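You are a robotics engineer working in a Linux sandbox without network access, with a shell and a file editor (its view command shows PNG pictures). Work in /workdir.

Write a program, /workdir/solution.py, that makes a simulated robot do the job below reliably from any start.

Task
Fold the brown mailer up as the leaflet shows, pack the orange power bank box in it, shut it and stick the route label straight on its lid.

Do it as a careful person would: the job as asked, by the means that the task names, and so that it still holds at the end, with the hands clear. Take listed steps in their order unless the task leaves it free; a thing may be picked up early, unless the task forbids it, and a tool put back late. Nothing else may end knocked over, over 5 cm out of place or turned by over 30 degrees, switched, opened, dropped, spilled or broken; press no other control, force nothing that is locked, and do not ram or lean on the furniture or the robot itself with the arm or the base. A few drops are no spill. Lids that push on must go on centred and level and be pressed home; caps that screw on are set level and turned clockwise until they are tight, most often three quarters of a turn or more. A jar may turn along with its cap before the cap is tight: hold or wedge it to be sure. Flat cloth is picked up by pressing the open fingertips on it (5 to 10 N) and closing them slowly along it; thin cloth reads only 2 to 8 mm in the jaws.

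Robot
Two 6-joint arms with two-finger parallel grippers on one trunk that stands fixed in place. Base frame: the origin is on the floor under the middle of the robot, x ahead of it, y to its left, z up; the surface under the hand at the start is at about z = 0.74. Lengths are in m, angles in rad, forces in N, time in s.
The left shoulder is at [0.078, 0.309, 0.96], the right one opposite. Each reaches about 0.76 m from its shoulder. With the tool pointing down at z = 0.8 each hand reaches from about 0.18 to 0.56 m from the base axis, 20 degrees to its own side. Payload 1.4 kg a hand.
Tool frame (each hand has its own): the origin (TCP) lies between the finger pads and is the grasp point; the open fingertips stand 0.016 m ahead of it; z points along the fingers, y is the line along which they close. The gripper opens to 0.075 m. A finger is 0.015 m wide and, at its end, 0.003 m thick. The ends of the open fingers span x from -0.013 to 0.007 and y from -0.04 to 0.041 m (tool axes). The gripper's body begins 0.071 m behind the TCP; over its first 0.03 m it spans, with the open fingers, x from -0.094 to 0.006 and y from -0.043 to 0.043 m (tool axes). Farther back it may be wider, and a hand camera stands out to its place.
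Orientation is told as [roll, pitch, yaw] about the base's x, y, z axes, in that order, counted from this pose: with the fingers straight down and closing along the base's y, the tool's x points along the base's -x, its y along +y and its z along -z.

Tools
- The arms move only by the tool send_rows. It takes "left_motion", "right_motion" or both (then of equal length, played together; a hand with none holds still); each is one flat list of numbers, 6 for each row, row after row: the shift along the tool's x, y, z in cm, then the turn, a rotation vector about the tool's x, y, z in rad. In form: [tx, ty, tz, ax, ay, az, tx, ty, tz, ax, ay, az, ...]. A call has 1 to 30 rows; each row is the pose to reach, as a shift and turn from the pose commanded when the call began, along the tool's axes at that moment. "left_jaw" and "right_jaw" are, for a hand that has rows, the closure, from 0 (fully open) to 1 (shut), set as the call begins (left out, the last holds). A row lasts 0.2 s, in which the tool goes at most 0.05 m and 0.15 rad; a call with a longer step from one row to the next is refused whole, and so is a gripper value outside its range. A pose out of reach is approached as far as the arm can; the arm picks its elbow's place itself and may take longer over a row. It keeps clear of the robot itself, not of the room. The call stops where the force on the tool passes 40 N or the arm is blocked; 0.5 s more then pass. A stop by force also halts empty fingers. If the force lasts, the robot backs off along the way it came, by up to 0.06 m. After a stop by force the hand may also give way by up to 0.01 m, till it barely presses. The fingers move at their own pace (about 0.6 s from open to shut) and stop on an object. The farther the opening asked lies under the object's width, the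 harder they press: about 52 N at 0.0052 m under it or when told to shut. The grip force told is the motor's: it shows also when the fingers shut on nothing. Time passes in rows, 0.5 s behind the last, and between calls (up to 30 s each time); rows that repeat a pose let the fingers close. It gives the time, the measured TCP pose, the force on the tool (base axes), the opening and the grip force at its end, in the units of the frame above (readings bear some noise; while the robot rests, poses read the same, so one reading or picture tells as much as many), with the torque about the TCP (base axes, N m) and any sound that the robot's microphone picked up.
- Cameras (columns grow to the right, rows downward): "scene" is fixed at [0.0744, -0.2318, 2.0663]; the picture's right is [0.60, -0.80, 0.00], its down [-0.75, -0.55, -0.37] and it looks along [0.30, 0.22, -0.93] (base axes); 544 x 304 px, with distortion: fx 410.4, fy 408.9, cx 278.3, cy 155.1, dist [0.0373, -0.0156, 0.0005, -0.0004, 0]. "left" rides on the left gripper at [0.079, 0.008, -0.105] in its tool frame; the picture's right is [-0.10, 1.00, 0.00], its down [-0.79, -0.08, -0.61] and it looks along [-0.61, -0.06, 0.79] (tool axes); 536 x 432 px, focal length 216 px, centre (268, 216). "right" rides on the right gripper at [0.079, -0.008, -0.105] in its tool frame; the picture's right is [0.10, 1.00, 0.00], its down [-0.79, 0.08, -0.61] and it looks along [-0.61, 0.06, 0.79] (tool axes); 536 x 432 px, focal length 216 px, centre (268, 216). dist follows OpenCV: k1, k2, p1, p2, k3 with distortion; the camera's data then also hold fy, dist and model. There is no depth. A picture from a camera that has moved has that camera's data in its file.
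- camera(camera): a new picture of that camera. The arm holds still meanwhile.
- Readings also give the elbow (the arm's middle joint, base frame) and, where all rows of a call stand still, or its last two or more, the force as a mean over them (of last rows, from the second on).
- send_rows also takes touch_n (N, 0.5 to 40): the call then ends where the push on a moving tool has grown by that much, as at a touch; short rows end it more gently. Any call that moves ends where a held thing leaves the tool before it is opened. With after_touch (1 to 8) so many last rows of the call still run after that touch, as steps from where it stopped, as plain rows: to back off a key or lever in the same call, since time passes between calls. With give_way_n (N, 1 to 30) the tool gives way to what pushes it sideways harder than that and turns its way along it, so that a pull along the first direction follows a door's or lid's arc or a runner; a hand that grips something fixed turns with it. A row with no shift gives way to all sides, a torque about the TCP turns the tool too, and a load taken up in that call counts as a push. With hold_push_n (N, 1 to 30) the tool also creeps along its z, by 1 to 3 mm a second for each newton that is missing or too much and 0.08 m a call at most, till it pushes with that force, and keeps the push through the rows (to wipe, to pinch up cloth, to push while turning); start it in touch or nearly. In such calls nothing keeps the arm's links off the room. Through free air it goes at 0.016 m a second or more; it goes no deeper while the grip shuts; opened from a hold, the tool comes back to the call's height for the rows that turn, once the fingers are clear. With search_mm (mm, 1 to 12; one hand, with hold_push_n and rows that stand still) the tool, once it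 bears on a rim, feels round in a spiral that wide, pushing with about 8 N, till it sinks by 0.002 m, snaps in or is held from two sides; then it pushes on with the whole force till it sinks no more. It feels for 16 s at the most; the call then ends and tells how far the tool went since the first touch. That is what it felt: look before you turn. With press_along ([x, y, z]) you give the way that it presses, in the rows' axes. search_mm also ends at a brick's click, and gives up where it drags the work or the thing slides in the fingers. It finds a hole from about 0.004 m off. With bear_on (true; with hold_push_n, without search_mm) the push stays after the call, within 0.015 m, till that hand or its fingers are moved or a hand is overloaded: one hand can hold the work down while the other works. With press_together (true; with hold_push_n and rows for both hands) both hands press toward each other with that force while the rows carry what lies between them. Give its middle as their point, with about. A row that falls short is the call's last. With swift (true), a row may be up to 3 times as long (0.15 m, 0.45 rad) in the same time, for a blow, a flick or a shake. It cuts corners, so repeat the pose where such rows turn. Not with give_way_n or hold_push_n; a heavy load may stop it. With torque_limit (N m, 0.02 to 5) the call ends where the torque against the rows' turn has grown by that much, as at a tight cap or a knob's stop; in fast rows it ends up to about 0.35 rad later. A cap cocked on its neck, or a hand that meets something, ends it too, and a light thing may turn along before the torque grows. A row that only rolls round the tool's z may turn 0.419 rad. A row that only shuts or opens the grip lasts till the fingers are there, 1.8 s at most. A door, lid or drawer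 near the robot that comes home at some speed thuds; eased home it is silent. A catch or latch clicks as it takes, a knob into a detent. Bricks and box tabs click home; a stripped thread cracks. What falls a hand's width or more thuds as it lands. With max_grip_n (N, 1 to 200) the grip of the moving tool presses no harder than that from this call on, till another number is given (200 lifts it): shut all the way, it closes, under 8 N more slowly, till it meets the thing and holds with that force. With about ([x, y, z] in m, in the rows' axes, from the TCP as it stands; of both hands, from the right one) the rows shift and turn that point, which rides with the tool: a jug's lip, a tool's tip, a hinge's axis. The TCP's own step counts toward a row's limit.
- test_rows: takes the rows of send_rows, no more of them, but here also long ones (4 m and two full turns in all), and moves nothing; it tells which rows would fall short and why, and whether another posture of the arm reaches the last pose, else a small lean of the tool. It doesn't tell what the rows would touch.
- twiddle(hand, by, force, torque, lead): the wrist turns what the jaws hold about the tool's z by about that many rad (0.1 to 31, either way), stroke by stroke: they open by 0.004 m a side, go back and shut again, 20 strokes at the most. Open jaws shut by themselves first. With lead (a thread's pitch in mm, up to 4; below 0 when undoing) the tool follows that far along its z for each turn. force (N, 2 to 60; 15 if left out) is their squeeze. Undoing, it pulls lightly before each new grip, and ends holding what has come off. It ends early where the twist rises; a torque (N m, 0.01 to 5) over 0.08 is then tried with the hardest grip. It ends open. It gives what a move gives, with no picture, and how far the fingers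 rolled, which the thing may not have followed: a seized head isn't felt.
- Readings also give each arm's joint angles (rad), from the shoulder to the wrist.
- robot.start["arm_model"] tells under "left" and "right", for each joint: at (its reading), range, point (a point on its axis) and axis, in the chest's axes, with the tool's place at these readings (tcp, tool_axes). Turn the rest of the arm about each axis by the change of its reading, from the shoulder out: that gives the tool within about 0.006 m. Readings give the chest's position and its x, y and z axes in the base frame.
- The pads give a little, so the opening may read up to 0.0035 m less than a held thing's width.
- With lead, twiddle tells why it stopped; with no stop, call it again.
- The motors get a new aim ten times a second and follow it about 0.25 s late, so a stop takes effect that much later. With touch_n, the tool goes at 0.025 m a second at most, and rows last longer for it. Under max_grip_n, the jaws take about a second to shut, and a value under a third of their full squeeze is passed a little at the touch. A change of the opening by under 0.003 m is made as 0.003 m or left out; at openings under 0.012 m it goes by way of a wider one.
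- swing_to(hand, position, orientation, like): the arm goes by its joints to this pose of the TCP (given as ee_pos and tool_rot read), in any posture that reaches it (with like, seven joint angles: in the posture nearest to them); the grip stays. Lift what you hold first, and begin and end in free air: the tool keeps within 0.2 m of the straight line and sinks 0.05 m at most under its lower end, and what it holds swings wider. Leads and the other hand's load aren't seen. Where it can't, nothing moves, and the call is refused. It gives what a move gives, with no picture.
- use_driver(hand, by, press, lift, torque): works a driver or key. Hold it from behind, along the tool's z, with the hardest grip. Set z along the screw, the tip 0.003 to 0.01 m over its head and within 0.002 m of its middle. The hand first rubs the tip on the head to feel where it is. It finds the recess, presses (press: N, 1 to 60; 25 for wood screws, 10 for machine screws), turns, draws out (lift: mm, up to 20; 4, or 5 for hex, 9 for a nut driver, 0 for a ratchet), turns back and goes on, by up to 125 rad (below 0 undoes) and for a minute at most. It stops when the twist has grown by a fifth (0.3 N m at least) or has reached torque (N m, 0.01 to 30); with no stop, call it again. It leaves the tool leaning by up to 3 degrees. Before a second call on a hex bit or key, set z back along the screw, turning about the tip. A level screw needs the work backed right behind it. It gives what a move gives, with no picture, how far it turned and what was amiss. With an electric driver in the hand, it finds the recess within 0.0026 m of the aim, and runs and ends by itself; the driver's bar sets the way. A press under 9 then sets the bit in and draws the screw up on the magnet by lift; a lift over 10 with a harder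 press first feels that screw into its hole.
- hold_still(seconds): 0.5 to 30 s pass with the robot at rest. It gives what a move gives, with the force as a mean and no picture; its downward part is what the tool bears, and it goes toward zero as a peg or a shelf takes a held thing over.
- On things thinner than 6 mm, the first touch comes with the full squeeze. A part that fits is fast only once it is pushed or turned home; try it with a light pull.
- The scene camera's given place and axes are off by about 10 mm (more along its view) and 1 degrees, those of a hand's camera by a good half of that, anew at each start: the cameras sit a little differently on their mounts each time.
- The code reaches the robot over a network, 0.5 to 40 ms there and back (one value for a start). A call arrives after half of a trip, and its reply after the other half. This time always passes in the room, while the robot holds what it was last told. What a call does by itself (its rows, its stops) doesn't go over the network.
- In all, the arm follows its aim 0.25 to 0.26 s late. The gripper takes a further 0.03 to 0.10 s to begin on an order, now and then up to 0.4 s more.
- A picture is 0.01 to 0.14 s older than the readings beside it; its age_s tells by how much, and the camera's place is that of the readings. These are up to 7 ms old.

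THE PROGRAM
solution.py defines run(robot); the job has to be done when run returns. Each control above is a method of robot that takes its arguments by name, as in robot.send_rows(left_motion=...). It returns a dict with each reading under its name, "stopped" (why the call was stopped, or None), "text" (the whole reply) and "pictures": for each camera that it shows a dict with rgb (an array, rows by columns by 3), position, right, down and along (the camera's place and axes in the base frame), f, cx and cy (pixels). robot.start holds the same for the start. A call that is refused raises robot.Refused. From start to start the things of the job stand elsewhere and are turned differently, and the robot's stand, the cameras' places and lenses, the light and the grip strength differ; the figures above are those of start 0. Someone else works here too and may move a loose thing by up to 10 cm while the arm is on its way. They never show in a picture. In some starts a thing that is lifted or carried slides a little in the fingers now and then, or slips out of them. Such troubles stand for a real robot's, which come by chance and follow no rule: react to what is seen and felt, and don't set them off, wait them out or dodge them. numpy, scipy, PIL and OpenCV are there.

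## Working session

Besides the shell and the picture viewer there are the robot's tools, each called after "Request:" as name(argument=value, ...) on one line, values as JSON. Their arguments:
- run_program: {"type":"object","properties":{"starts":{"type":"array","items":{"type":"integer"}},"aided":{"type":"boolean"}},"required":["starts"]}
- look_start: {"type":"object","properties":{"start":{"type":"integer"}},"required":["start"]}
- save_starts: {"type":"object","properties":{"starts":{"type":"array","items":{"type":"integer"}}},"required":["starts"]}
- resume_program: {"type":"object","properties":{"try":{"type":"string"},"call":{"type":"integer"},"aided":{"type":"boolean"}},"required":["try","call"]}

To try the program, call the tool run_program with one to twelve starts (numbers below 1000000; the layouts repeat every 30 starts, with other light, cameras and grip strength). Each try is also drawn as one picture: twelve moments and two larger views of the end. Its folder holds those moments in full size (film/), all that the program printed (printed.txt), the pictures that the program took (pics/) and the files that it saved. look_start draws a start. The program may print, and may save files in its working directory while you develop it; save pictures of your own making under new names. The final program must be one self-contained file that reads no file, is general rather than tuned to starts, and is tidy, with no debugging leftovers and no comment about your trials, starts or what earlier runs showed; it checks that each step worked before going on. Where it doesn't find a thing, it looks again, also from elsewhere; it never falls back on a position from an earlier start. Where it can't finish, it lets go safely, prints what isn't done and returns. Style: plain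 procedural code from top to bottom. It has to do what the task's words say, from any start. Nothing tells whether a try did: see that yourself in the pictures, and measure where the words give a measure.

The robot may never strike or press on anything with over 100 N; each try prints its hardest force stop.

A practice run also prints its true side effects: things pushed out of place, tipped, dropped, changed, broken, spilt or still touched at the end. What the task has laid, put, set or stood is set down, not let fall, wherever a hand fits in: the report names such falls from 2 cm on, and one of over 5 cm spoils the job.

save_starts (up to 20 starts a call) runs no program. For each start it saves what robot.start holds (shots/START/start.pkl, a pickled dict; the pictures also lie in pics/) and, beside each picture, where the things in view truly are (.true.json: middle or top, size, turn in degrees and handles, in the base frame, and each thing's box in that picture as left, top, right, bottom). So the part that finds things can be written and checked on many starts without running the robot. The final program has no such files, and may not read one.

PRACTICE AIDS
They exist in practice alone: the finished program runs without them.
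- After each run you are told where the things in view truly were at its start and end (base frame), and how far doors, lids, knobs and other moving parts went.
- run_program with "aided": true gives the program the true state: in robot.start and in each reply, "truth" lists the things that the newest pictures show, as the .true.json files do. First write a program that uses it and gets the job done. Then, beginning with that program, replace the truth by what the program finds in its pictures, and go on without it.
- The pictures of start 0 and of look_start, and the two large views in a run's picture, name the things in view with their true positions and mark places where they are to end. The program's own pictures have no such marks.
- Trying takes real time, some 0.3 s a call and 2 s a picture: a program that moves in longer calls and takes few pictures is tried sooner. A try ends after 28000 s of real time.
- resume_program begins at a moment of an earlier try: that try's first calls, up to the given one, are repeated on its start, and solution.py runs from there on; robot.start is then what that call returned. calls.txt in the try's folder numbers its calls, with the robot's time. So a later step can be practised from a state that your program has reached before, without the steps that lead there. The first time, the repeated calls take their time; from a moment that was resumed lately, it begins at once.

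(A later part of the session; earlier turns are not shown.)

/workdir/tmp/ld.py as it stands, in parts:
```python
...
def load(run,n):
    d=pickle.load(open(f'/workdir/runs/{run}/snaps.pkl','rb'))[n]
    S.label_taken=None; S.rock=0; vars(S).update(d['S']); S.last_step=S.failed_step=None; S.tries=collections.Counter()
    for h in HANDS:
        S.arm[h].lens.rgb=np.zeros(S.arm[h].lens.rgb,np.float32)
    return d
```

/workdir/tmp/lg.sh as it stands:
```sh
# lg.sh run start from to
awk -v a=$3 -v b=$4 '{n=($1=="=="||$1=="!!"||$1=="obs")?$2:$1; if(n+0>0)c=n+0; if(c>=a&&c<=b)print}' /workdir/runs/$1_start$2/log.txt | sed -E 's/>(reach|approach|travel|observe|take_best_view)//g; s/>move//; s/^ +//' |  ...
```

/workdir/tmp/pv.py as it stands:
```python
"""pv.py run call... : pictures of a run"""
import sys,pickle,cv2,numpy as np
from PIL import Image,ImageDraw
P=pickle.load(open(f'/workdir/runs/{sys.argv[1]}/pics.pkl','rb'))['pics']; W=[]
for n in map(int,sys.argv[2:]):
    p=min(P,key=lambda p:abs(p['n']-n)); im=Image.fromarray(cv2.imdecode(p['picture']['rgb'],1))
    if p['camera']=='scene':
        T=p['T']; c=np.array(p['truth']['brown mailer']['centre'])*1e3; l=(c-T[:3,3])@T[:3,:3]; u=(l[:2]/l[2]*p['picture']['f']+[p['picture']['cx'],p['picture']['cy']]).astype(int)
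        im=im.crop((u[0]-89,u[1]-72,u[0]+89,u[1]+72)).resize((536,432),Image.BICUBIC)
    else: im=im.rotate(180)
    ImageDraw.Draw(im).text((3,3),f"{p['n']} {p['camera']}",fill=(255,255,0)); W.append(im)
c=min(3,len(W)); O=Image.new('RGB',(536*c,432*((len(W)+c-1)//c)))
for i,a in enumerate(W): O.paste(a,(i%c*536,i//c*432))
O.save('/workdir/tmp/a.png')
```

```bash
cd /workdir; cp -r src tmp/src_099; bash tmp/lg.sh 099 133 550 606 230 | sed 's/label_lid:[0-9]*>//'
```

```text
550 pack_and_shut:2810>shut_lid>check_lid l(-113,-9,103)e(-0,1,-1)g0/38 
fit 635 [0.0, 0.187, 0.163]
obs 553 slr err(-0,-0,1) li91/87 wi+89/84
== 553 take_label at (431,130,-81) t=956 cpu=96
plan 11 _=30 bearing=21 side=1 bearing=148 rise=70 roll=-68
554 take_label r(446,-100,106)e(-1,0,2)g24/0 
556 take_label r(454,-126,80)e(-1,-2,1)g24/0 
557 take_label>settle r(454,-126,79)e(-1,-2,-0)g24/0 
558 take_label r(469,-109,79)e(-3,2,-0)g24/0 
559 take_label>settle r(470,-106,80)e(1,0,1)g24/0 
560 take_label>grasp>set_jaws r(470,-102,81)e(4,2,2)g1/1 label(411,-365,821,-126,0)
561 take_label>grasp>wait 
562 take_label r(472,-108,138)e(-1,-1,-2)g1/0 label(408,-367,861,-125,36)
== 562 lay_label at (431,130,-81) t=971 cpu=97
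563 lay_label>aim_label r(19,-16,126)e(1,2,-0)g1/0 label(442,110,849,-82,35)
564 lay_label>aim_label>settle r(26,-19,117)e(-1,-5,-9)g1/0 label(440,105,838,-79,38)
565 lay_label>aim_label>settle r(21,-16,132)e(2,-0,6)g1/0 label(443,112,854,-79,34)
566 lay_label>aim_label>see_label l(5,52,222)e(2,2,2)g0/38 label(444,116,857,-78,34)
obs 570 slr err(1,-0,0) wi-99/90?
!! 570 lay_label went wrong: the right hand cannot reach [416. 109. 852.]
571 with_both_hands>back_off l(5,50,222)e(1,2,2)g0/38 
572 with_both_hands>back_off>set_jaws l(4,50,222)e(0,2,2)g0/38 
obs 575 slr err(2,0,0) wi-99/90?
576 with_both_hands>park l(-398,-175,237)e(2,0,3)g0/38 
577 with_both_hands>park r(594,-319,238)e(-2,-3,4)g1/0 
obs 578 s err(2,0,0) wi-99/90?
== 578 lay_label at (431,128,-82) t=995 cpu=99
579 lay_label>aim_label r(23,-16,125)e(1,-0,-1)g1/0 
580 lay_label>aim_label>see_label l(11,37,195)e(5,43,4)g0/38 
581 lay_label>aim_label>see_label l(53,26,192)e(1,-1,1)g0/38 
obs 585 slr err(-0,1,0) wi-99/90?
586 lay_label r(13,-28,112)e(3,-1,-0)g1/0 
587 lay_label>settle r(14,-28,112)e(3,-1,-0)g1/0 
588 lay_label>settle r(11,-31,111)e(-0,1,-2)g1/0 
589 lay_label r(15,-38,71)e(3,-3,1)g1/0 
590 lay_label l(8,5,137)e(-23,-0,13)g0/39 L5:65 
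591 lay_label l(11,26,125)e(-1,-1,1)g0/39 
592 lay_label l(20,7,62)e(-1,0,1)g0/39 
593 lay_label r(14,-38,78)e(3,-2,4)g12/0 
594 lay_label>wait 
595 lay_label r(0,-67,93)e(2,-1,2)g12/0 
596 lay_label l(12,16,125)e(2,-1,2)g0/38 
== 596 rub_label at (432,130,-82) t=1034 cpu=100
597 rub_label>park_free_hands>park l(-398,-182,236)e(-4,-1,2)g0/39 
598 rub_label>park_free_hands>park r(593,-317,237)e(-0,-2,3)g12/0 
obs 599 s err(1,0,0) wi-99/90?
plan 26 bearing=150 rise=70 roll=0
600 rub_label l(1,-20,121)e(2,-5,-3)g0/38 
601 rub_label l(3,-8,67)e(-41,19,-56)g0/38 L2:50 
602 rub_label l(36,28,89)e(-1,-9,-34)g0/39 L3:14 
603 rub_label l(29,29,124)e(-1,-2,1)g0/39 
604 rub_label>see_label l(51,33,154)e(0,0,-2)g0/38 
!! 605 The label lies 31 mm and 1 degrees off its place.
!! 605 Done.
606 with_both_hands:1558>back_off l(52,33,156)e(1,-0,-1)g0/38 
```

```bash
cd /workdir; for s in 136 137 128; do echo "s$s: $(grep '^==\|^!!' runs/099_start$s/log.txt | sed 's/ t=[0-9]* cpu=[0-9]*//; s/^== //; s/ went wrong.*/ FAIL/' | cut -c1-80 | tr '\n' '|')"; done; bash tmp/lg.sh 099 137 885 905 260 | sed 's/label_lid:[0-9]*>//'
```

```text
s136: 79 park_bank at (476,-59,-95)|90 pinch_front at (476,-59,-95)|103 pinch_front at (480,-59,-95)|!! 111 pinch_front FAIL|127 pinch_front at (483,-58,-95)|!! 137 pinch_front FAIL|149 carry_by_front (410,60,0) at (484,-63,-94)|!! 171 carry_by_front FAIL|185 carry_by_front (410,60,0) at (526,-73,-93)|214 fold_front at (411,73,-1)|231 raise_back at (414,68,-0)|258 fold_back at (411,57,-0)|287 carry_by_front (410,20,-85) at (412,62,2)|302 fold_ear front ear- at (412,18,-84)|326 fold_ear back ear- at (415,19,-84)|342 fold_ear back ear- at (409,12,-84)|358 nudge_back at (409,11,-84)|365 roll_side - at (408,12,-83)|408 let_go right 30 55 at (408,7,-83)|411 carry_by_side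 (410,200,-92) at (408,7,-83)|425 fold_ear front ear+ at (409,196,-92)|441 fold_ear back ear+ at (409,196,-92)|457 roll_side + at (410,197,-93)|!! 471 roll_side FAIL|487 roll_side + at (439,214,-80)|!! 521 roll_side FAIL|539 roll_side + at (435,212,-79)|577 let_go left 30 65 at (436,214,-78)|580 pack_bank at (436,214,-78)|598 fold_wing + at (436,213,-78)|625 fold_wing - at (444,211,-78)|654 shut_lid at (452,213,-79)|681 take_label at (452,215,-78)|691 lay_label at (452,215,-78)|709 rub_label at (451,214,-78)|!! 718 The label lies 2 mm and 0 degrees off its place.|!! 718 Done.|
s137: 79 park_bank at (424,-51,-90)|90 pinch_front at (424,-51,-90)|104 pinch_front at (426,-51,-90)|118 pinch_front at (426,-50,-90)|131 pinch_front at (426,-51,-90)|145 pinch_front at (426,-51,-90)|158 pinch_front at (425,-50,-90)|172 pinch_front at (425,-50,-91)|185 pinch_front at (424,-50,-91)|198 pinch_front at (423,-50,-91)|212 pinch_front at (423,-50,-91)|226 pinch_front at (422,-50,-91)|240 pinch_front at (422,-50,-91)|253 shove_blank at (422,-50,-91)|260 pinch_front at (435,-139,-87)|!! 267 pinch_front FAIL|283 pinch_front at (435,-138,-87)|297 pinch_front at (434,-138,-87)|311 pinch_front at (433,-138,-87)|325 pinch_front at (433,-138,-87)|339 pinch_front at (432,-138,-87)|353 pinch_front at (432,-138,-87)|367 pinch_front at (431,-137,-87)|381 carry_by_front (430,60,0) at (431,-138,-88)|!! 400 carry_by_front FAIL|414 carry_by_front (430,60,0) at (453,-127,-89)|443 fold_front at (436,74,0)|460 raise_back at (442,71,0)|487 fold_back at (441,55,1)|516 carry_by_front (430,20,-85) at (441,54,2)|531 carry_by_front (430,20,-85) at (440,59,-44)|545 fold_ear front ear- at (431,18,-85)|569 fold_ear back ear- at (433,19,-85)|585 nudge_back at (431,18,-84)|592 roll_side - at (430,19,-84)|642 let_go right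 30 55 at (429,10,-84)|645 carry_by_side (430,120,-92) at (429,10,-84)|657 fold_ear front ear+ at (428,114,-93)|673 fold_ear back ear+ at (432,118,-93)|689 roll_side + at (432,119,-93)|742 roll_side + at (427,120,-95)|766 let_go left 30 65 at (420,113,-96)|769 pack_bank at (420,113,-96)|788 fold_wing + at (428,116,-96)|815 fold_wing - at (438,114,-95)|843 shut_lid at (436,113,-95)|872 take_label at (433,115,-95)|883 lay_label at (433,115,-95)|!! 901 lay_label FAIL|912 rub_label at (432,114,-95)|!! 919 The label lies 3 mm and 2 degrees off its place.|!! 919 Done.|
s128: 79 park_bank at (345,185,-51)|!! 84 park_bank FAIL|97 park_bank at (344,185,-51)|108 pinch_front at (344,185,-51)|121 pinch_front at (345,185,-51)|135 pinch_front at (345,185,-51)|149 carry_by_front (390,140,0) at (345,185,-51)|175 fold_front at (390,156,1)|190 raise_back at (388,155,1)|217 fold_back at (394,147,2)|246 carry_by_front (410,140,-75) at (394,146,2)|261 fold_ear front ear- at (411,142,-74)|285 fold_ear back ear- at (414,141,-74)|301 nudge_back at (412,141,-74)|308 roll_side - at (410,141,-73)|349 let_go right 30 55 at (413,132,-74)|352 carry_by_side (410,220,-92) at (413,132,-74)|365 fold_ear front ear+ at (406,216,-92)|381 fold_ear back ear+ at (407,217,-93)|397 roll_side + at (408,218,-93)|!! 403 roll_side FAIL|422 observe_ears + at (417,222,-93)|425 fold_ear front ear+ at (416,221,-93)|448 roll_side + at (417,222,-93)|!! 454 roll_side FAIL|473 observe_ears + at (424,226,-92)|476 fold_ear front ear+ at (424,225,-91)|499 roll_side + at (425,225,-92)|!! 522 roll_side FAIL|539 roll_side + at (417,227,-92)|!! 569 roll_side FAIL|587 roll_side + at (416,227,-91)|633 carry_by_side (425,130,-82) at (417,229,-91)|637 let_go left 30 65 at (423,137,-81)|640 pack_bank at (423,137,-81)|658 fold_wing + at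 (425,135,-81)|685 fold_wing - at (430,133,-80)|714 shut_lid at (431,132,-81)|742 take_label at (433,133,-80)|752 lay_label at (433,133,-80)|770 rub_label at (434,133,-80)|!! 780 The label lies 3 mm and 0 degrees off its place.|!! 780 Done.|
885 lay_label>aim_label r(16,-25,127)e(-6,5,1)g1/0 label(433,98,851,-95,35)
886 lay_label>aim_label>settle r(21,-22,126)e(-3,1,-1)g1/0 label(436,94,850,-96,35)
887 lay_label>aim_label>settle r(24,-18,125)e(0,-3,-1)g1/0 label(439,90,849,-97,35)
888 lay_label>aim_label>see_label l(5,18,212)e(-3,-7,-1)g0/40 
obs 892 slr err(1,-1,0) 
893 lay_label r(27,-21,107)e(-2,-4,-6)g1/0 label(437,88,829,-94,38)
894 lay_label>settle r(21,-19,113)e(0,1,0)g1/0 label(439,94,836,-94,35)
895 lay_label>settle r(21,-21,114)e(-1,1,2)g1/0 
896 lay_label r(23,-28,72)e(1,-0,2)g1/0 label(435,93,809,-93,5)
897 lay_label l(1,26,119)e(3,-1,1)g0/40 
898 lay_label l(24,7,65)e(-0,-2,3)g0/40 label(433,93,805,-94,3)
899 lay_label r(23,-28,68)e(0,-1,-7)g12/0 
900 lay_label>wait 
901 lay_label r(20,-54,89)e(4,1,-3)g12/0 label(432,93,802,-94,3) right hand out of reach, approached as far as the arm can: row 6 (row 6: the arm would meet the other arm; short by 0.004 m and 0.0 rad)
!! 901 lay_label went wrong: the arm fell short of a pose
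902 with_both_hands>back_off l(23,6,62)e(-1,-1,0)g0/40 
903 with_both_hands>back_off>set_jaws l(23,6,62)e(-1,-1,0)g0/40 
904 with_both_hands>back_off>make_room>park r(635,-177,237)e(1,-2,3)g12/0 
905 with_both_hands>back_off>make_room>park>command_anew 
```

```bash
cd /workdir; python tmp/pv.py 099_start133 567 570 578 582 585 605; python - <<'E'
import pickle
P=pickle.load(open('/workdir/runs/099_start133/pics.pkl','rb'))['pics']
for p in P:
    if p['n']>553: t=p['truth'].get('route label'); print(p['n'],p['camera'],'route label' in p['fresh'],t['centre'],t['yaw'],t['tilt'])
E
```

```text
555 right True [0.41, -0.364, 0.815] -126.0 0
567 left True [0.444, 0.116, 0.857] -78.0 34
568 scene True [0.444, 0.116, 0.857] -78.0 34
569 left True [0.444, 0.116, 0.857] -78.0 34
570 right True [0.444, 0.116, 0.857] -78.0 34
573 scene True [0.444, 0.116, 0.857] -78.0 34
574 left True [0.444, 0.116, 0.857] -78.0 34
575 right True [0.444, 0.116, 0.857] -78.0 34
578 scene True [0.444, 0.117, 0.859] -78.0 34
582 left True [0.444, 0.117, 0.859] -78.0 34
583 scene True [0.444, 0.117, 0.859] -78.0 34
584 left True [0.444, 0.117, 0.859] -78.0 34
585 right True [0.444, 0.117, 0.859] -78.0 34
599 scene True [0.444, 0.117, 0.859] -78.0 34
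605 left True [0.444, 0.117, 0.859] -78.0 34
```

View /workdir/tmp/a.png

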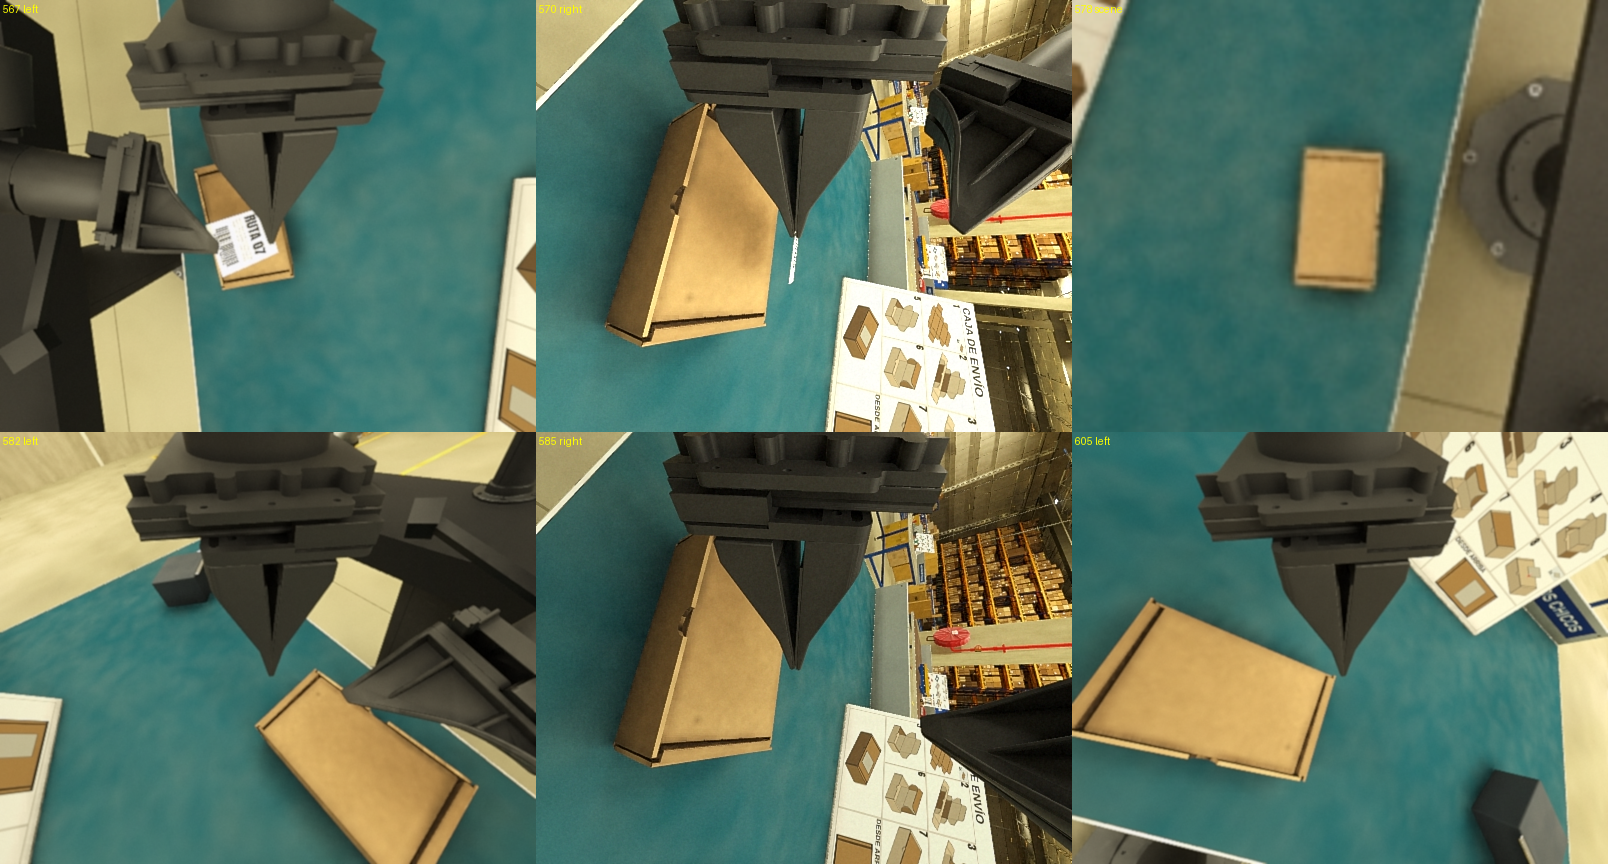

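View /workdir/runs/099_start133/film.png

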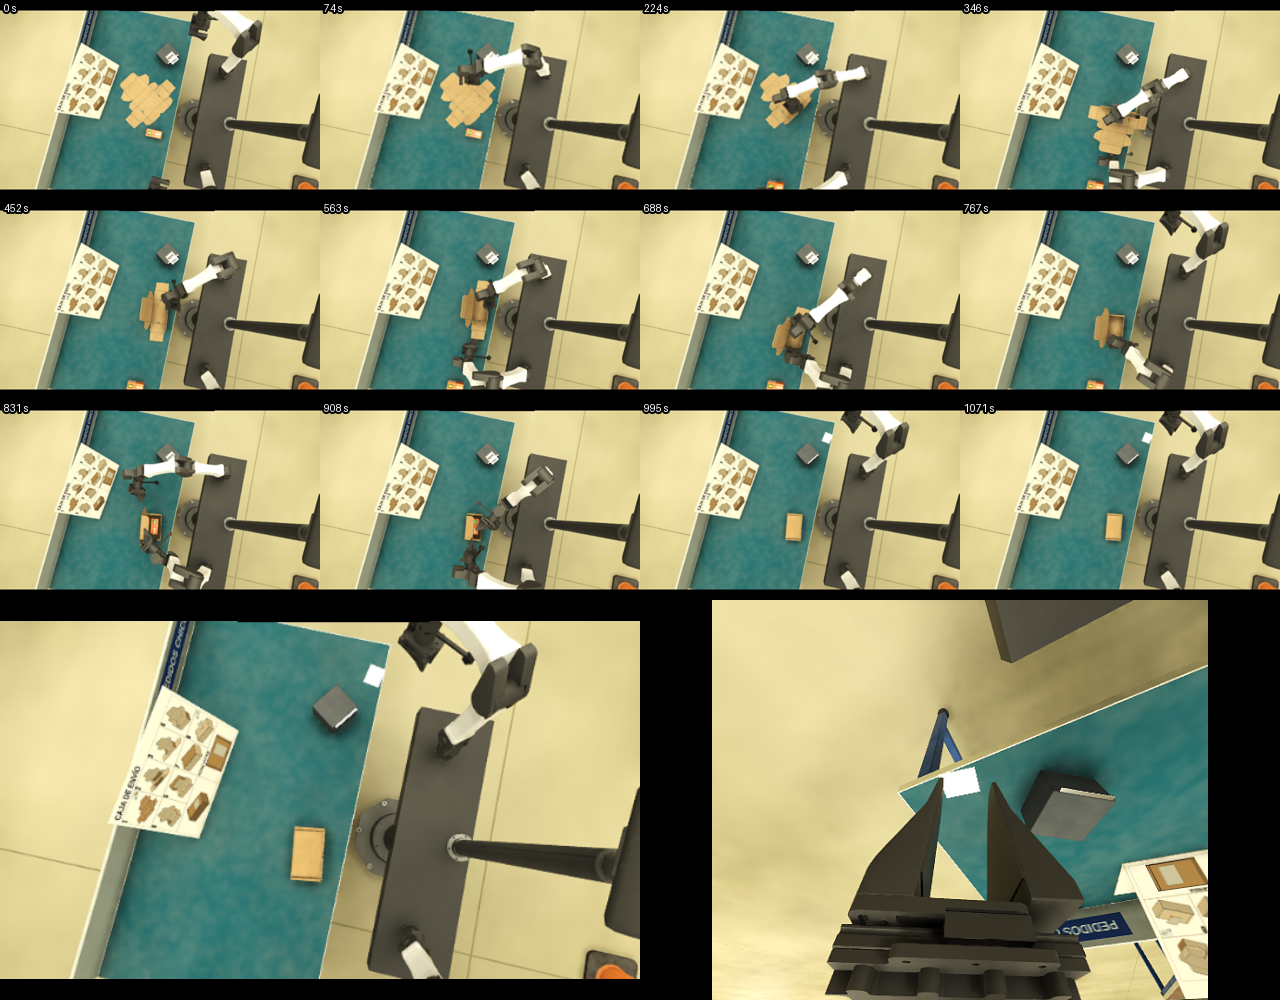

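```bash
cd /workdir; sed -n '/^def find_label/,/^def /p' src/e_room.py; grep -n 'LABEL\b\|FEEDER' src/a_*.py src/e_*.py | head; ls runs/099_start133/film; sed -n '558,580p' runs/099_start133/calls.txt; grep -h 'take_label>grasp>set_jaws' runs/09[789]*/log.txt | grep -o 'g[0-9]*/[0-9]*' | tr '\n' ' '
```

```text
def find_label(view, near, stages):
    """The label's pose, about where it is expected."""
    light = np.clip(view.rgb[..., 2] / max(np.percentile(sample(view.rgb[..., 2], project(
        view, apply(near, np.random.default_rng(0).uniform(-LABEL, LABEL, (200, 3))))[0]), 90), 120), 0, 1)
    white = np.clip((light - 0.5) / 0.35, 0, 1)
    frame, score = search_outline(view, near, lambda T: block_outline(view, T, LABEL), white, 1 - white, stages)
    return frame if score > 0.3 else None


def find_feeder(view):
src/e_room.py:6:LABEL = np.array([30, 37, 0.0])
src/e_room.py:7:FEEDER = np.array([60, 59, 37.5])
src/e_room.py:8:FEEDER_AT = pose([0, 46, -37.5])
src/e_room.py:70:        view, apply(near, np.random.default_rng(0).uniform(-LABEL, LABEL, (200, 3))))[0]), 90), 120), 0, 1)
src/e_room.py:72:    frame, score = search_outline(view, near, lambda T: block_outline(view, T, LABEL), white, 1 - white, stages)
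src/e_room.py:85:    near, score = search_outline(view, near, lambda T: block_outline(view, T @ FEEDER_AT, FEEDER), dark,
00_0s.png
01_74s.png
02_224s.png
03_346s.png
04_452s.png
05_563s.png
06_688s.png
07_767s.png
08_831s.png
09_908s.png
10_995s.png
11_1071s.png
558 965.6 s send_rows
559 966.4 s send_rows
560 968.1 s send_rows
561 969.1 s hold_still
562 971.2 s send_rows
563 975.6 s send_rows
564 976.3 s send_rows
565 977.0 s send_rows
566 981.8 s send_rows
567 981.8 s camera
568 981.8 s camera
569 981.9 s camera
570 981.9 s camera
571 982.8 s send_rows
572 983.5 s send_rows
573 983.5 s camera
574 983.6 s camera
575 983.6 s camera
576 989.0 s send_rows
577 994.7 s send_rows
578 994.7 s camera
579 1000.7 s send_rows
580 1007.3 s send_rows
g1/1 g0/41 g1/2 g0/51 g1/3 g1/2 g1/1 g1/3 g0/52 g1/1 g0/59 g1/0 
```

```bash
cd /workdir; f() { bash tmp/lg.sh 099 $1 $2 $3 ${4:-150} | grep -v '>look\|command_anew\|take_best_view' | sed 's/fold_[a-z]*:[0-9]*>//'; }; f 137 90 131; grep ' obs ' runs/099_start137/log.txt | sed -n '3,45p' | grep -o 'fr[-0-9/]*' | tr '\n' ' '; echo; f 137 240 283; python - <<'E'
import pickle
d=pickle.load(open('/workdir/runs/099_start137/snaps.pkl','rb'))[90]['S']; print(d['edges'],{h:d['arm'][h].foot[:3,3].round(1) for h in d['arm']})
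E
```

```text
== 90 pinch_front at (424,-51,-90) t=156 cpu=19
plan 19 along=28 side=1 lean=-7
91 pinch_front>land r(27,-88,34)e(-10,0,-1)g75/0 
obs 93 sr err(-0,0,-0) fr-0/-0
94 pinch_front>land r(30,-81,9)e(-4,-2,-0)g75/0 
95 pinch_front>land>settle r(28,-80,8)e(-3,-1,-1)g75/0 
96 pinch_front>land>settle r(26,-77,9)e(-0,1,-0)g75/0 
97 pinch_front>land r(29,-78,2)e(-1,-1,1)g75/0 L1:10 
98 pinch_front r(28,-78,3)e(0,-0,1)g64/11 F(-6,-3,22) 
99 pinch_front r(29,-73,20)e(-1,-2,0)g62/1 L3:12 fr=36
100 pinch_front>wait 
101 pinch_front r(25,-74,78)e(4,3,2)g75/0 fr=15
102 pinch_front r(-31,-90,62)e(-1,-2,-2)g75/0 
obs 104 sr err(-0,-1,-0) fr15/-7
== 104 pinch_front at (426,-51,-90) t=182 cpu=20
plan 21 along=28 side=1 lean=-8
105 pinch_front>land r(29,-79,30)e(-1,-2,-1)g75/0 
obs 107 sr err(0,-0,-0) fr15/-6
108 pinch_front>land r(31,-83,8)e(-6,-3,-1)g75/0 
109 pinch_front>land>settle r(28,-80,8)e(-2,-0,-1)g75/0 
110 pinch_front>land>settle r(25,-76,9)e(2,3,0)g75/0 
111 pinch_front>land r(27,-77,4)e(0,0,2)g75/0 L1:11 
112 pinch_front r(27,-75,4)e(2,1,2)g64/13 
113 pinch_front r(28,-71,20)e(1,-1,0)g62/0 L3:13 fr=50
114 pinch_front>wait 
115 pinch_front r(25,-72,75)e(4,3,-1)g75/0 fr=25
116 pinch_front r(-31,-88,58)e(-1,-2,-2)g75/0 
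obs 118 sr err(-1,-1,-0) fr25/1
== 118 pinch_front at (426,-50,-90) t=209 cpu=21
plan 21 along=28 side=1 lean=-8
119 pinch_front>land r(26,-79,36)e(-1,0,0)g75/0 
obs 121 sr err(0,0,-0) fr25/1
122 pinch_front>land r(29,-80,10)e(-3,-2,1)g75/0 
123 pinch_front>land>settle r(26,-77,9)e(0,1,0)g75/0 
124 pinch_front>land r(28,-78,3)e(-1,-0,1)g75/0 L1:11 
125 pinch_front r(27,-71,3)e(5,1,1)g63/6 L1:10 
126 pinch_front r(28,-67,20)e(3,-1,-0)g62/0 L3:12 fr=56
127 pinch_front>wait 
128 pinch_front r(25,-73,75)e(2,2,-1)g74/0 fr=30
129 pinch_front r(-33,-86,64)e(-1,-1,0)g74/0 
obs 131 sr err(-0,0,-0) fr30/-6
== 131 pinch_front at (426,-51,-90) t=236 cpu=22
plan 21 along=28 side=1 lean=-8
fr15/-6 fr25/1 fr25/1 fr30/-6 fr30/-6 fr30/2 fr30/2 fr31/11 fr31/12 fr31/-2 fr31/-2 fr31/-7 fr31/-7 fr31/3 fr31/3 fr31/-5 fr31/-6 fr31/4 fr31/4 fr31/-3 fr31/-3 fr31/6 fr31/6 fr31/6 fr31/6 fr31/18 fr31/19 fr31/8 fr31/8 fr31/8 fr31/8 fr31/8 fr31/8 fr31/18 fr31/18 fr32/10 fr32/11 fr32/20 fr32/21 
obs 240 sr err(-1,-1,0) fr31/-3
== 240 pinch_front at (422,-50,-91) t=455 cpu=31
plan 16 along=28 side=1 lean=-5
241 pinch_front>land r(26,-79,36)e(-1,1,2)g75/0 
obs 243 sr err(-1,0,0) fr31/-3
244 pinch_front>land r(30,-79,9)e(-2,-2,0)g75/0 
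245 pinch_front>land>settle r(28,-77,9)e(-0,-0,-0)g75/0 
246 pinch_front>land r(28,-76,3)e(0,-0,1)g75/0 L1:10 
247 pinch_front r(30,-70,2)e(5,-1,0)g62/0 
248 pinch_front r(30,-66,20)e(3,-1,-0)g62/0 L3:12 fr=57
249 pinch_front>wait 
250 pinch_front r(23,-69,78)e(6,5,2)g75/0 fr=31
251 pinch_front r(-32,-87,61)e(-1,-0,-1)g75/0 
obs 253 sr err(-0,-0,0) fr31/6
== 253 shove_blank at (422,-50,-91) t=482 cpu=33
254 shove_blank>make_room>park r(451,-213,233)e(1,3,-1)g75/0 
255 shove_blank l(-224,11,39)e(-1,-1,-1)g0/40 
obs 257 sl err(0,0,0) fr31/6
258 shove_blank l(-208,18,40)e(5,4,0)g0/40 box(88,15,4)
obs 260 sl err(-0,0,-0) fr31/6
== 260 pinch_front at (435,-139,-87) t=503 cpu=35
plan 26 along=28 side=-1 lean=0
261 pinch_front>land r(26,-80,40)e(-4,1,2)g75/0 
obs 264 slr err(-1,0,-0) fr31/6
265 pinch_front>land r(26,-81,9)e(-4,1,-0)g75/0 
266 pinch_front>land>settle r(25,-77,9)e(-0,2,-0)g75/0 
267 pinch_front>land r(23,-73,6)e(4,4,4)g74/0  stopped in row 4 (right hand): the force on the tool passed its limit at 40 N (the read
!! 267 pinch_front went wrong: stopped in row 4 (right hand): the force on the tool passed its limit at 40 N (the readings are from after the stop); t
268 with_both_hands>back_off l(-208,18,42)e(1,1,-0)g0/40 
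269 with_both_hands>back_off>set_jaws l(-208,18,42)e(1,1,-0)g0/40 
270 with_both_hands>back_off r(26,-80,1)e(-2,1,-1)g74/0 
271 with_both_hands>back_off>set_jaws r(26,-80,1)e(-2,1,-1)g75/0 
272 with_both_hands>back_off r(27,-75,59)e(4,0,-0)g75/0 
273 take_stock r(9,-5,55)e(-3,-1,-3)g75/0 
obs 277 slr err(0,-0,-0) 
278 with_both_hands>park l(-649,-200,234)e(1,-1,0)g0/40 
280 with_both_hands>park r(349,-253,234)e(1,-0,0)g75/0 
281 take_stock r(8,-6,54)e(-3,0,-5)g75/0 
obs 283 sr err(-1,-0,-0) fr31/18
== 283 pinch_front at (435,-138,-87) t=537 cpu=39
plan 25 along=28 side=1 lean=-7
(array([ 360., -676.]), array([996., 692.])) {'left': array([ 49.1, 300.9, 956.4]), 'right': array([  58. , -300. ,  957.6])}
```

```bash
cd /workdir; f() { bash tmp/lg.sh 099 $1 $2 $3 ${4:-170} | grep -v '>look\|command_anew\|take_best_view\|back_off\|>park\|>wait' | sed 's/fold_[a-z]*:[0-9]*>//'; }; f 128 397 422; f 128 448 456; f 128 505 523; f 128 555 570; echo; f 136 457 473; f 136 505 522
```

```text
obs 397 slr err(-1,0,1) fe+90/94
== 397 roll_side + at (408,218,-93) t=687 cpu=69
plan 23 rise=58 lean_out=35 lean=40
398 roll_side>get_under_flap r(232,2,36)e(-0,-1,-0)g0/40 
399 roll_side>get_under_flap r(229,-0,5)e(-3,-4,-3)g0/40 
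400 roll_side>get_under_flap>settle r(224,3,9)e(1,1,1)g0/40 
401 roll_side>get_under_flap>settle r(223,5,9)e(3,2,2)g0/40 
402 roll_side>get_under_flap l(-88,-4,24)e(3,4,-0)g9/34 box(-7,8,1) tilt7
403 roll_side>get_under_flap r(216,-4,4)e(-2,-25,-2)g0/0 L3:17 box(4,-1,-1) tilt8 stopped in row 4 (right hand): the force on the tool passed its limit at
!! 403 roll_side went wrong: stopped in row 4 (right hand): the force on the tool passed its limit at 40 N (the readings are from after the stop); the commanded pose is n
410 take_stock l(25,86,229)e(-0,-0,-0)g29/0 
obs 414 slr err(-1,-0,0) fe+90/94
419 take_stock l(-18,83,229)e(-9,38,-1)g29/0 L5:10 
420 take_stock l(21,94,230)e(-0,-2,-0)g29/0 
obs 422 sl err(-0,-0,0) 
== 422 observe_ears + at (417,222,-93) t=733 cpu=73
obs 448 slr err(-2,-0,-0) fe+91/96
== 448 roll_side + at (417,222,-93) t=776 cpu=76
plan 22 rise=59 lean_out=35 lean=38
449 roll_side>get_under_flap r(232,-1,36)e(-1,-1,-1)g0/0 
450 roll_side>get_under_flap r(227,-2,6)e(-2,-3,-2)g0/0 
451 roll_side>get_under_flap>settle r(224,1,9)e(2,1,1)g0/0 
452 roll_side>get_under_flap>settle r(225,0,7)e(0,-0,-1)g0/0 
453 roll_side>get_under_flap l(-89,-2,25)e(5,5,0)g9/33 box(-4,6,-0) tilt7
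454 roll_side>get_under_flap r(209,-2,3)e(2,-18,-2)g0/0 box(3,-1,-0) tilt8 stopped in row 5 (right hand): the force on the tool passed its limit at 40 N (
!! 454 roll_side went wrong: stopped in row 5 (right hand): the force on the tool passed its limit at 40 N (the readings are from after the stop); the commanded pose is n
obs 507 slr err(-1,-0,1) fe+92/99 to+5/0
508 roll_side r(121,-4,91)e(-6,-0,-1)g0/0 ou+=67 to+=7 in+=6
509 roll_side r(102,-3,62)e(-5,-0,-2)g40/0 ou+=88 to+=4 in+=3
510 roll_side r(68,7,50)e(7,4,5)g40/1 ou+=90 to+=99 in+=15 to-=84 box(-3,-0,-0)
511 roll_side r(75,4,28)e(3,2,-2)g32/1 in+=53
512 roll_side>drive r(73,3,21)e(2,4,1)g32/0 fe+=90 be+=90 ou+=89 in+=56
513 roll_side>drive r(74,3,18)e(3,3,-1)g32/0 
515 roll_side r(83,3,18)e(2,2,-3)g14/6 to+=73 in+=100
517 roll_side>seat_tab r(83,4,19)e(3,3,-3)g14/5 
518 roll_side>seat_tab>set_jaws r(84,3,18)e(2,3,-3)g14/4 
520 roll_side>seat_tab r(82,3,17)e(2,5,2)g15/7 L3:11 
522 roll_side>seat_tab r(76,6,18)e(5,11,4)g14/5 L3:16 to+=71 in+=104 stopped in row 2 (right hand): the force on the tool passed its limit at 40 N (the re
!! 522 roll_side went wrong: stopped in row 2 (right hand): the force on the tool passed its limit at 40 N (the readings are from after the stop); the commanded pose is n
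555 roll_side r(113,-1,52)e(-0,-1,-0)g40/0 
556 roll_side r(100,-0,64)e(0,0,1)g40/0 ou+=64
557 roll_side r(72,-0,36)e(0,-3,-9)g40/0 ou+=86 to+=68 in+=72
558 roll_side r(76,-6,16)e(-6,-2,-13)g32/0 ou+=88 to+=77 in+=83
559 roll_side>drive r(74,-5,14)e(-4,-1,-5)g32/0 
560 roll_side>drive r(76,-3,13)e(-3,-2,-7)g32/1 
562 roll_side r(83,-0,25)e(1,0,5)g14/4 to+=73 in+=100 box(-2,2,1)
564 roll_side>seat_tab r(83,-0,24)e(1,1,2)g14/3 
565 roll_side>seat_tab>set_jaws r(83,-1,24)e(1,1,2)g14/3 
567 roll_side>seat_tab r(80,-2,21)e(-0,4,5)g15/8 L1:10 
569 roll_side>seat_tab r(77,2,20)e(4,7,6)g14/4 L3:14 fr=88 in+=103 stopped in row 2 (right hand): the arm was blocked; the commanded pose is now the measu
!! 569 roll_side went wrong: stopped in row 2 (right hand): the arm was blocked; the commanded pose is now the measured one

obs 457 slr err(-2,-0,0) fe+88/93
== 457 roll_side + at (410,197,-93) t=746 cpu=64
plan 13 rise=40 lean_out=0 lean=35
458 roll_side>get_under_flap r(231,1,37)e(0,-1,0)g0/44 
459 roll_side>get_under_flap r(226,-1,5)e(-2,-1,-1)g0/45 
460 roll_side>get_under_flap>settle r(224,4,5)e(2,-0,-1)g0/44 
461 roll_side>get_under_flap>settle r(225,1,4)e(0,-1,-1)g0/44 
462 roll_side>get_under_flap l(-89,-1,23)e(0,5,-1)g9/34 box(-6,4,1) tilt7
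463 roll_side>get_under_flap r(191,-2,6)e(-1,1,2)g0/44 box(3,-1,-1) tilt8
464 roll_side>get_under_flap l(-85,0,24)e(-3,-1,-0)g9/35 ou+=9 to+=5 in+=4 box(2,-4,1)
obs 467 slr err(-2,1,0) fe+88/93 to+5/0
468 roll_side r(119,-4,89)e(-5,0,-3)g0/44 ou+=68 tilt2
469 roll_side r(102,-4,59)e(-5,-1,-4)g40/0 ou+=90 in+=3
470 roll_side r(107,-4,71)e(6,-22,26)g39/0 fe+=102 be+=103 to+=20 box(-16,6,3)
471 roll_side r(103,-3,72)e(7,-14,43)g32/0 L1:11 fe+=101 be+=101 in+=4
!! 471 roll_side went wrong: the right hand is held up on its way
505 roll_side r(116,-7,89)e(-7,1,-2)g0/39 ou+=69
506 roll_side r(100,-5,63)e(-5,-0,-0)g40/0 ou+=89
507 roll_side r(69,3,50)e(6,6,5)g40/0 fe+=90 to+=99 in+=13 to-=83 box(-7,3,2)
508 roll_side r(72,1,36)e(4,7,7)g32/0 in+=41
509 roll_side>drive r(73,-2,25)e(2,6,5)g32/1 in+=50
510 roll_side>drive r(74,-2,21)e(2,4,2)g32/0 in+=54
512 roll_side r(81,-4,20)e(-0,5,-1)g17/11 to+=78 in+=92
514 roll_side>seat_tab r(85,-3,18)e(1,2,-3)g14/5  stopped in row 1 (right hand): the held thing left the tool; the commanded pose is now the measured one
515 roll_side>seat_tab l(-84,1,24)e(-2,-1,-0)g9/26 
516 roll_side>seat_tab r(83,-4,20)e(-0,4,-1)g14/5 
517 roll_side>seat_tab>set_jaws r(83,-4,20)e(0,4,-1)g14/5 
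519 roll_side>seat_tab r(82,-4,19)e(-1,5,4)g14/7 L3:13 
521 roll_side>seat_tab r(78,-1,16)e(1,9,1)g14/5 L3:19 fr=87 to+=70 in+=105 stopped in row 2 (right hand): the arm was blocked; the commanded pose is now t
!! 521 roll_side went wrong: stopped in row 2 (right hand): the arm was blocked; the commanded pose is now the measured one
```

```bash
cd /workdir && wc -l src/*.py && cat src/m_label.py
```

```text
   217 src/a_geometry.py
   184 src/b_arm.py
   361 src/c_motion.py
   352 src/d_vision.py
    94 src/e_room.py
   155 src/f_calibrate.py
   227 src/g_observe.py
   251 src/h_carry.py
   161 src/i_walls.py
   283 src/j_sides.py
   102 src/k_bank.py
   246 src/l_lid.py
   141 src/m_label.py
    63 src/n_run.py
  2837 total
# ---------------------------------------------------------------- the label
# The right hand takes the label by its free end, sloping so that the far end meets the lid first. The left rubs it down.

SLOPE = 33
SLOPING = pose([0, 37 - 37 * cos(SLOPE), 37 * sin(SLOPE)], turn(X, -SLOPE))
ON_LID = pose([21, -1, 61.5])       # in the mailer's frame, as the leaflet shows


def label_way(frame, bearing, side, depth, up, back=0, tilt=30):
    """The fingertips `depth` along a label from its free end, and `up` over it."""
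    fingers, camera_side = sin(bearing) * X + cos(bearing) * Y, side * (cos(bearing) * X - sin(bearing) * Y)
    R = turn(X, -np.squeeze(tilt)) @ pointing(fingers, camera_side)
    return placed(frame, [shifted(way((depth - LABEL[1]) * Y + up * Z, R), back=back)])[0]


def picking_ways(label, tilt, **k):
    return [label_way(label, **k, depth=depth, up=up + 12 * cos(tilt), tilt=tilt) for depth, up in ((-12, -6.4), (14, -6.4), (14, 55))]


def laying_way(frame, slope, up=0, back=0, **k):
    """Holding the label at a slope, with its far end where it belongs."""
    return label_way(frame, **k, depth=74 - 64 * cos(slope), up=64 * sin(slope) + up, back=back)


def rubbing_ways(m, x, y, bearing, rise, roll):
    ways = [aimed(m, 'left', apply(m.box, [x, y, ON_LID[2, 3] + up]), bearing, rise, roll, -press * Z)
            for up, press in ((9, 0), (0, 0), (0, 7), (9, 0))]
    return [shifted(ways[0], 20 * Z, 35)] + ways


def label_in_hand(k):
    return inverse(pose_of(laying_way(np.eye(4), SLOPE, **k))) @ SLOPING


def plan_rubbing(m, other=None):
    """`other` is the stance of the right arm, if that holds the label."""
    return search(lambda **k: [ease('left', rubbing_ways(m, 21, 20, **k) + rubbing_ways(m, 21, 7, **k), 0, blocks_of(m), other) + 5,
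                               ease('left', rubbing_ways(m, 37, -28, **k)) + 5],
                  bearing=(90, 150, 200), rise=(45, 70, 85), roll=(-110, 0, 110))


def plan_label(m):
    label, frame = S.things['feeder'][0] @ inverse(FEEDER_AT), m.box @ ON_LID
    holding = search(lambda tilt, **k: [ease('right', picking_ways(label, tilt, **k), 24, at='feeder'), ease('right', [
        laying_way(frame, *how, **k) for how in ((SLOPE, 30), (8, 0), (8, 4, 35))], 10)],
        tilt=(30, 30, 50), bearing=(-28, 0, 28), side=[1, -1])
    tilt = holding.options.pop('tilt')
    leaving = [laying_way(frame, 8, up, back, **holding.options) for up, back in ((4, 0), (40, 0), (40, 35))]
    rubbing = plan_rubbing(m, stance_at('right', leaving, 12))
    return SimpleNamespace(room=min(holding.room, rubbing.room), options=(tilt, holding.options, rubbing.options))


def see_label(near, stages):
    """The label's pose as the left camera sees it from above, or None."""
    postures = looks_at('left', near[:3, 3], 170, 260, 50)
    cameras = (forward('left', postures) @ S.arm['left'].mount)[:, :3, 3]
    corners = apply(near, LABEL * [(1, 1, 0), (1, -1, 0), (-1, 1, 0), (-1, -1, 0)])
    costs = [hidden(eye, corners, balls_now('right')).sum() - 2 * unit(eye - near[:3, 3])[2] for eye in cameras]
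    for i in np.argsort(costs + 0.1 * np.linalg.norm(postures - S.arm['left'].q, axis=1))[:2]:
        travel('left', postures[i], 0)
        seen = find_label(look('left'), near, stages)
        if seen is not None:
            return seen


def take_label():
    tilt, k, rubbing = agreed(plan_label(S.mailer))
    label = S.things['feeder'][0] @ inverse(FEEDER_AT)
    postures = looks_at('right', label[:3, 3], 150, 230, 50)
    begin = posture('right', pose_of(picking_ways(label, tilt, **k)[0]))
    travel('right', postures[np.linalg.norm(postures - begin, axis=1).argmin()], 24)
    label = find_label(look('right'), label, [(21, 3, 9, 3), (3, 0.5, 3, 0.5)])
    if label is None:
        S.things['feeder'] = (find(find_feeder, 'the label feeder') @ FEEDER_AT, FEEDER)
        raise Failed('the label is not where it was')
    S.things['feeder'] = (label @ FEEDER_AT, FEEDER)
    ways = reach('right', picking_ways(label, tilt, **k), 24)
    settle('right')
    move({'right': ways[1:2]}, 40)
    settle('right')
    grasp('right', 15, -1, 3)
    S.label_taken = (label, tilt, k, rubbing)
    S.arm['right'].load = np.c_[apply(label_in_hand(k), [(-15, 18, 0), (15, 18, 0)]), [24, 24]]
    move({'right': ways[2:]}, 40)


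def put_label_back():
    (label, tilt, k, _), S.label_taken = S.label_taken, None
    ways = reach('right', picking_ways(label, tilt, **k)[::-1], None)
    move({'right': ways[1:2]}, 40)
    set_jaws('right', 24, 200)
    move({'right': ways[2:]}, 40)


def aim_label(feeder, k):
    """Hold the label over the lid, see how it sits in the fingers, and give the frame to lay it by."""
    reach('right', [laying_way(S.mailer.box @ ON_LID, SLOPE, 30, **k)], None)
    settle('right')
    held = label_in_hand(k)
    seen = see_label(tool_pose('right') @ held, [(15, 3, 15, 3), (3, 0.5, 3, 0.5)])
    if seen is not None:
        held = inverse(tool_pose('right')) @ seen
    elif find_label(look('scene'), feeder, [(21, 3, 9, 3)]) is not None:
        S.label_taken = None
        raise Failed('the label has stayed on its feeder')
    observe()
    frame = S.mailer.box @ ON_LID @ SLOPING @ inverse(pose_of(laying_way(np.eye(4), SLOPE, **k)) @ held)
    return pose([*frame[:2, 3], TABLE + ON_LID[2, 3]], turn(Z, yaw_of(frame)))


def lay_label():
    feeder, _, k, rubbing = S.label_taken
    frame = aim_label(feeder, k)
    move({'right': [laying_way(frame, SLOPE, 16, **k)]}, 40)
    settle('right')
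    S.labelled, S.label_taken, S.arm['right'].load = True, None, NO_LOAD
    move({'right': [laying_way(frame, slope, **k) for slope in (SLOPE, 28, 21, 14, 8)]}, 30)
    reach('left', rubbing_ways(S.mailer, 21, 20, **rubbing), 0)
    move({'left': rubbing_ways(S.mailer, 21, 20, **rubbing) + rubbing_ways(S.mailer, 21, 7, **rubbing)[1:4]}, 40)
    move({'right': [laying_way(frame, 8, 4, **k)]}, jaws={'right': 12}, max_grip_n=200)
    S.arm['right'].busy = False
    wait(0.5)
    move({'right': [laying_way(frame, 8, 4, 35, **k)]}, 30)
    move({'left': rubbing_ways(S.mailer, 21, 7, **rubbing)[1::-1]})


def rub_label():
    park_free_hands()
    observe()
    rubbing = agreed(plan_rubbing(S.mailer))
    dabs = [rubbing_ways(S.mailer, 21 + x, y, **rubbing) for y in (-28, -5, 24) for x in (-16, 16)]
    reach('left', dabs[0], 0)
    move({'left': [w for ways in dabs for w in ways[1:]] + dabs[-1][:1]}, 60)
    seen = see_label(S.mailer.box @ ON_LID, [(21, 3, 15, 3), (3, 0.5, 3, 0.5)])
    if seen is None:
        raise Failed('the label is not to be seen on the lid')
    off = inverse(S.mailer.box @ ON_LID) @ seen
    print(f'The label lies {np.linalg.norm(off[:2, 3]):.0f} mm and {abs(yaw_of(off)):.0f} degrees off its place.')
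    S.rubbed = True
```

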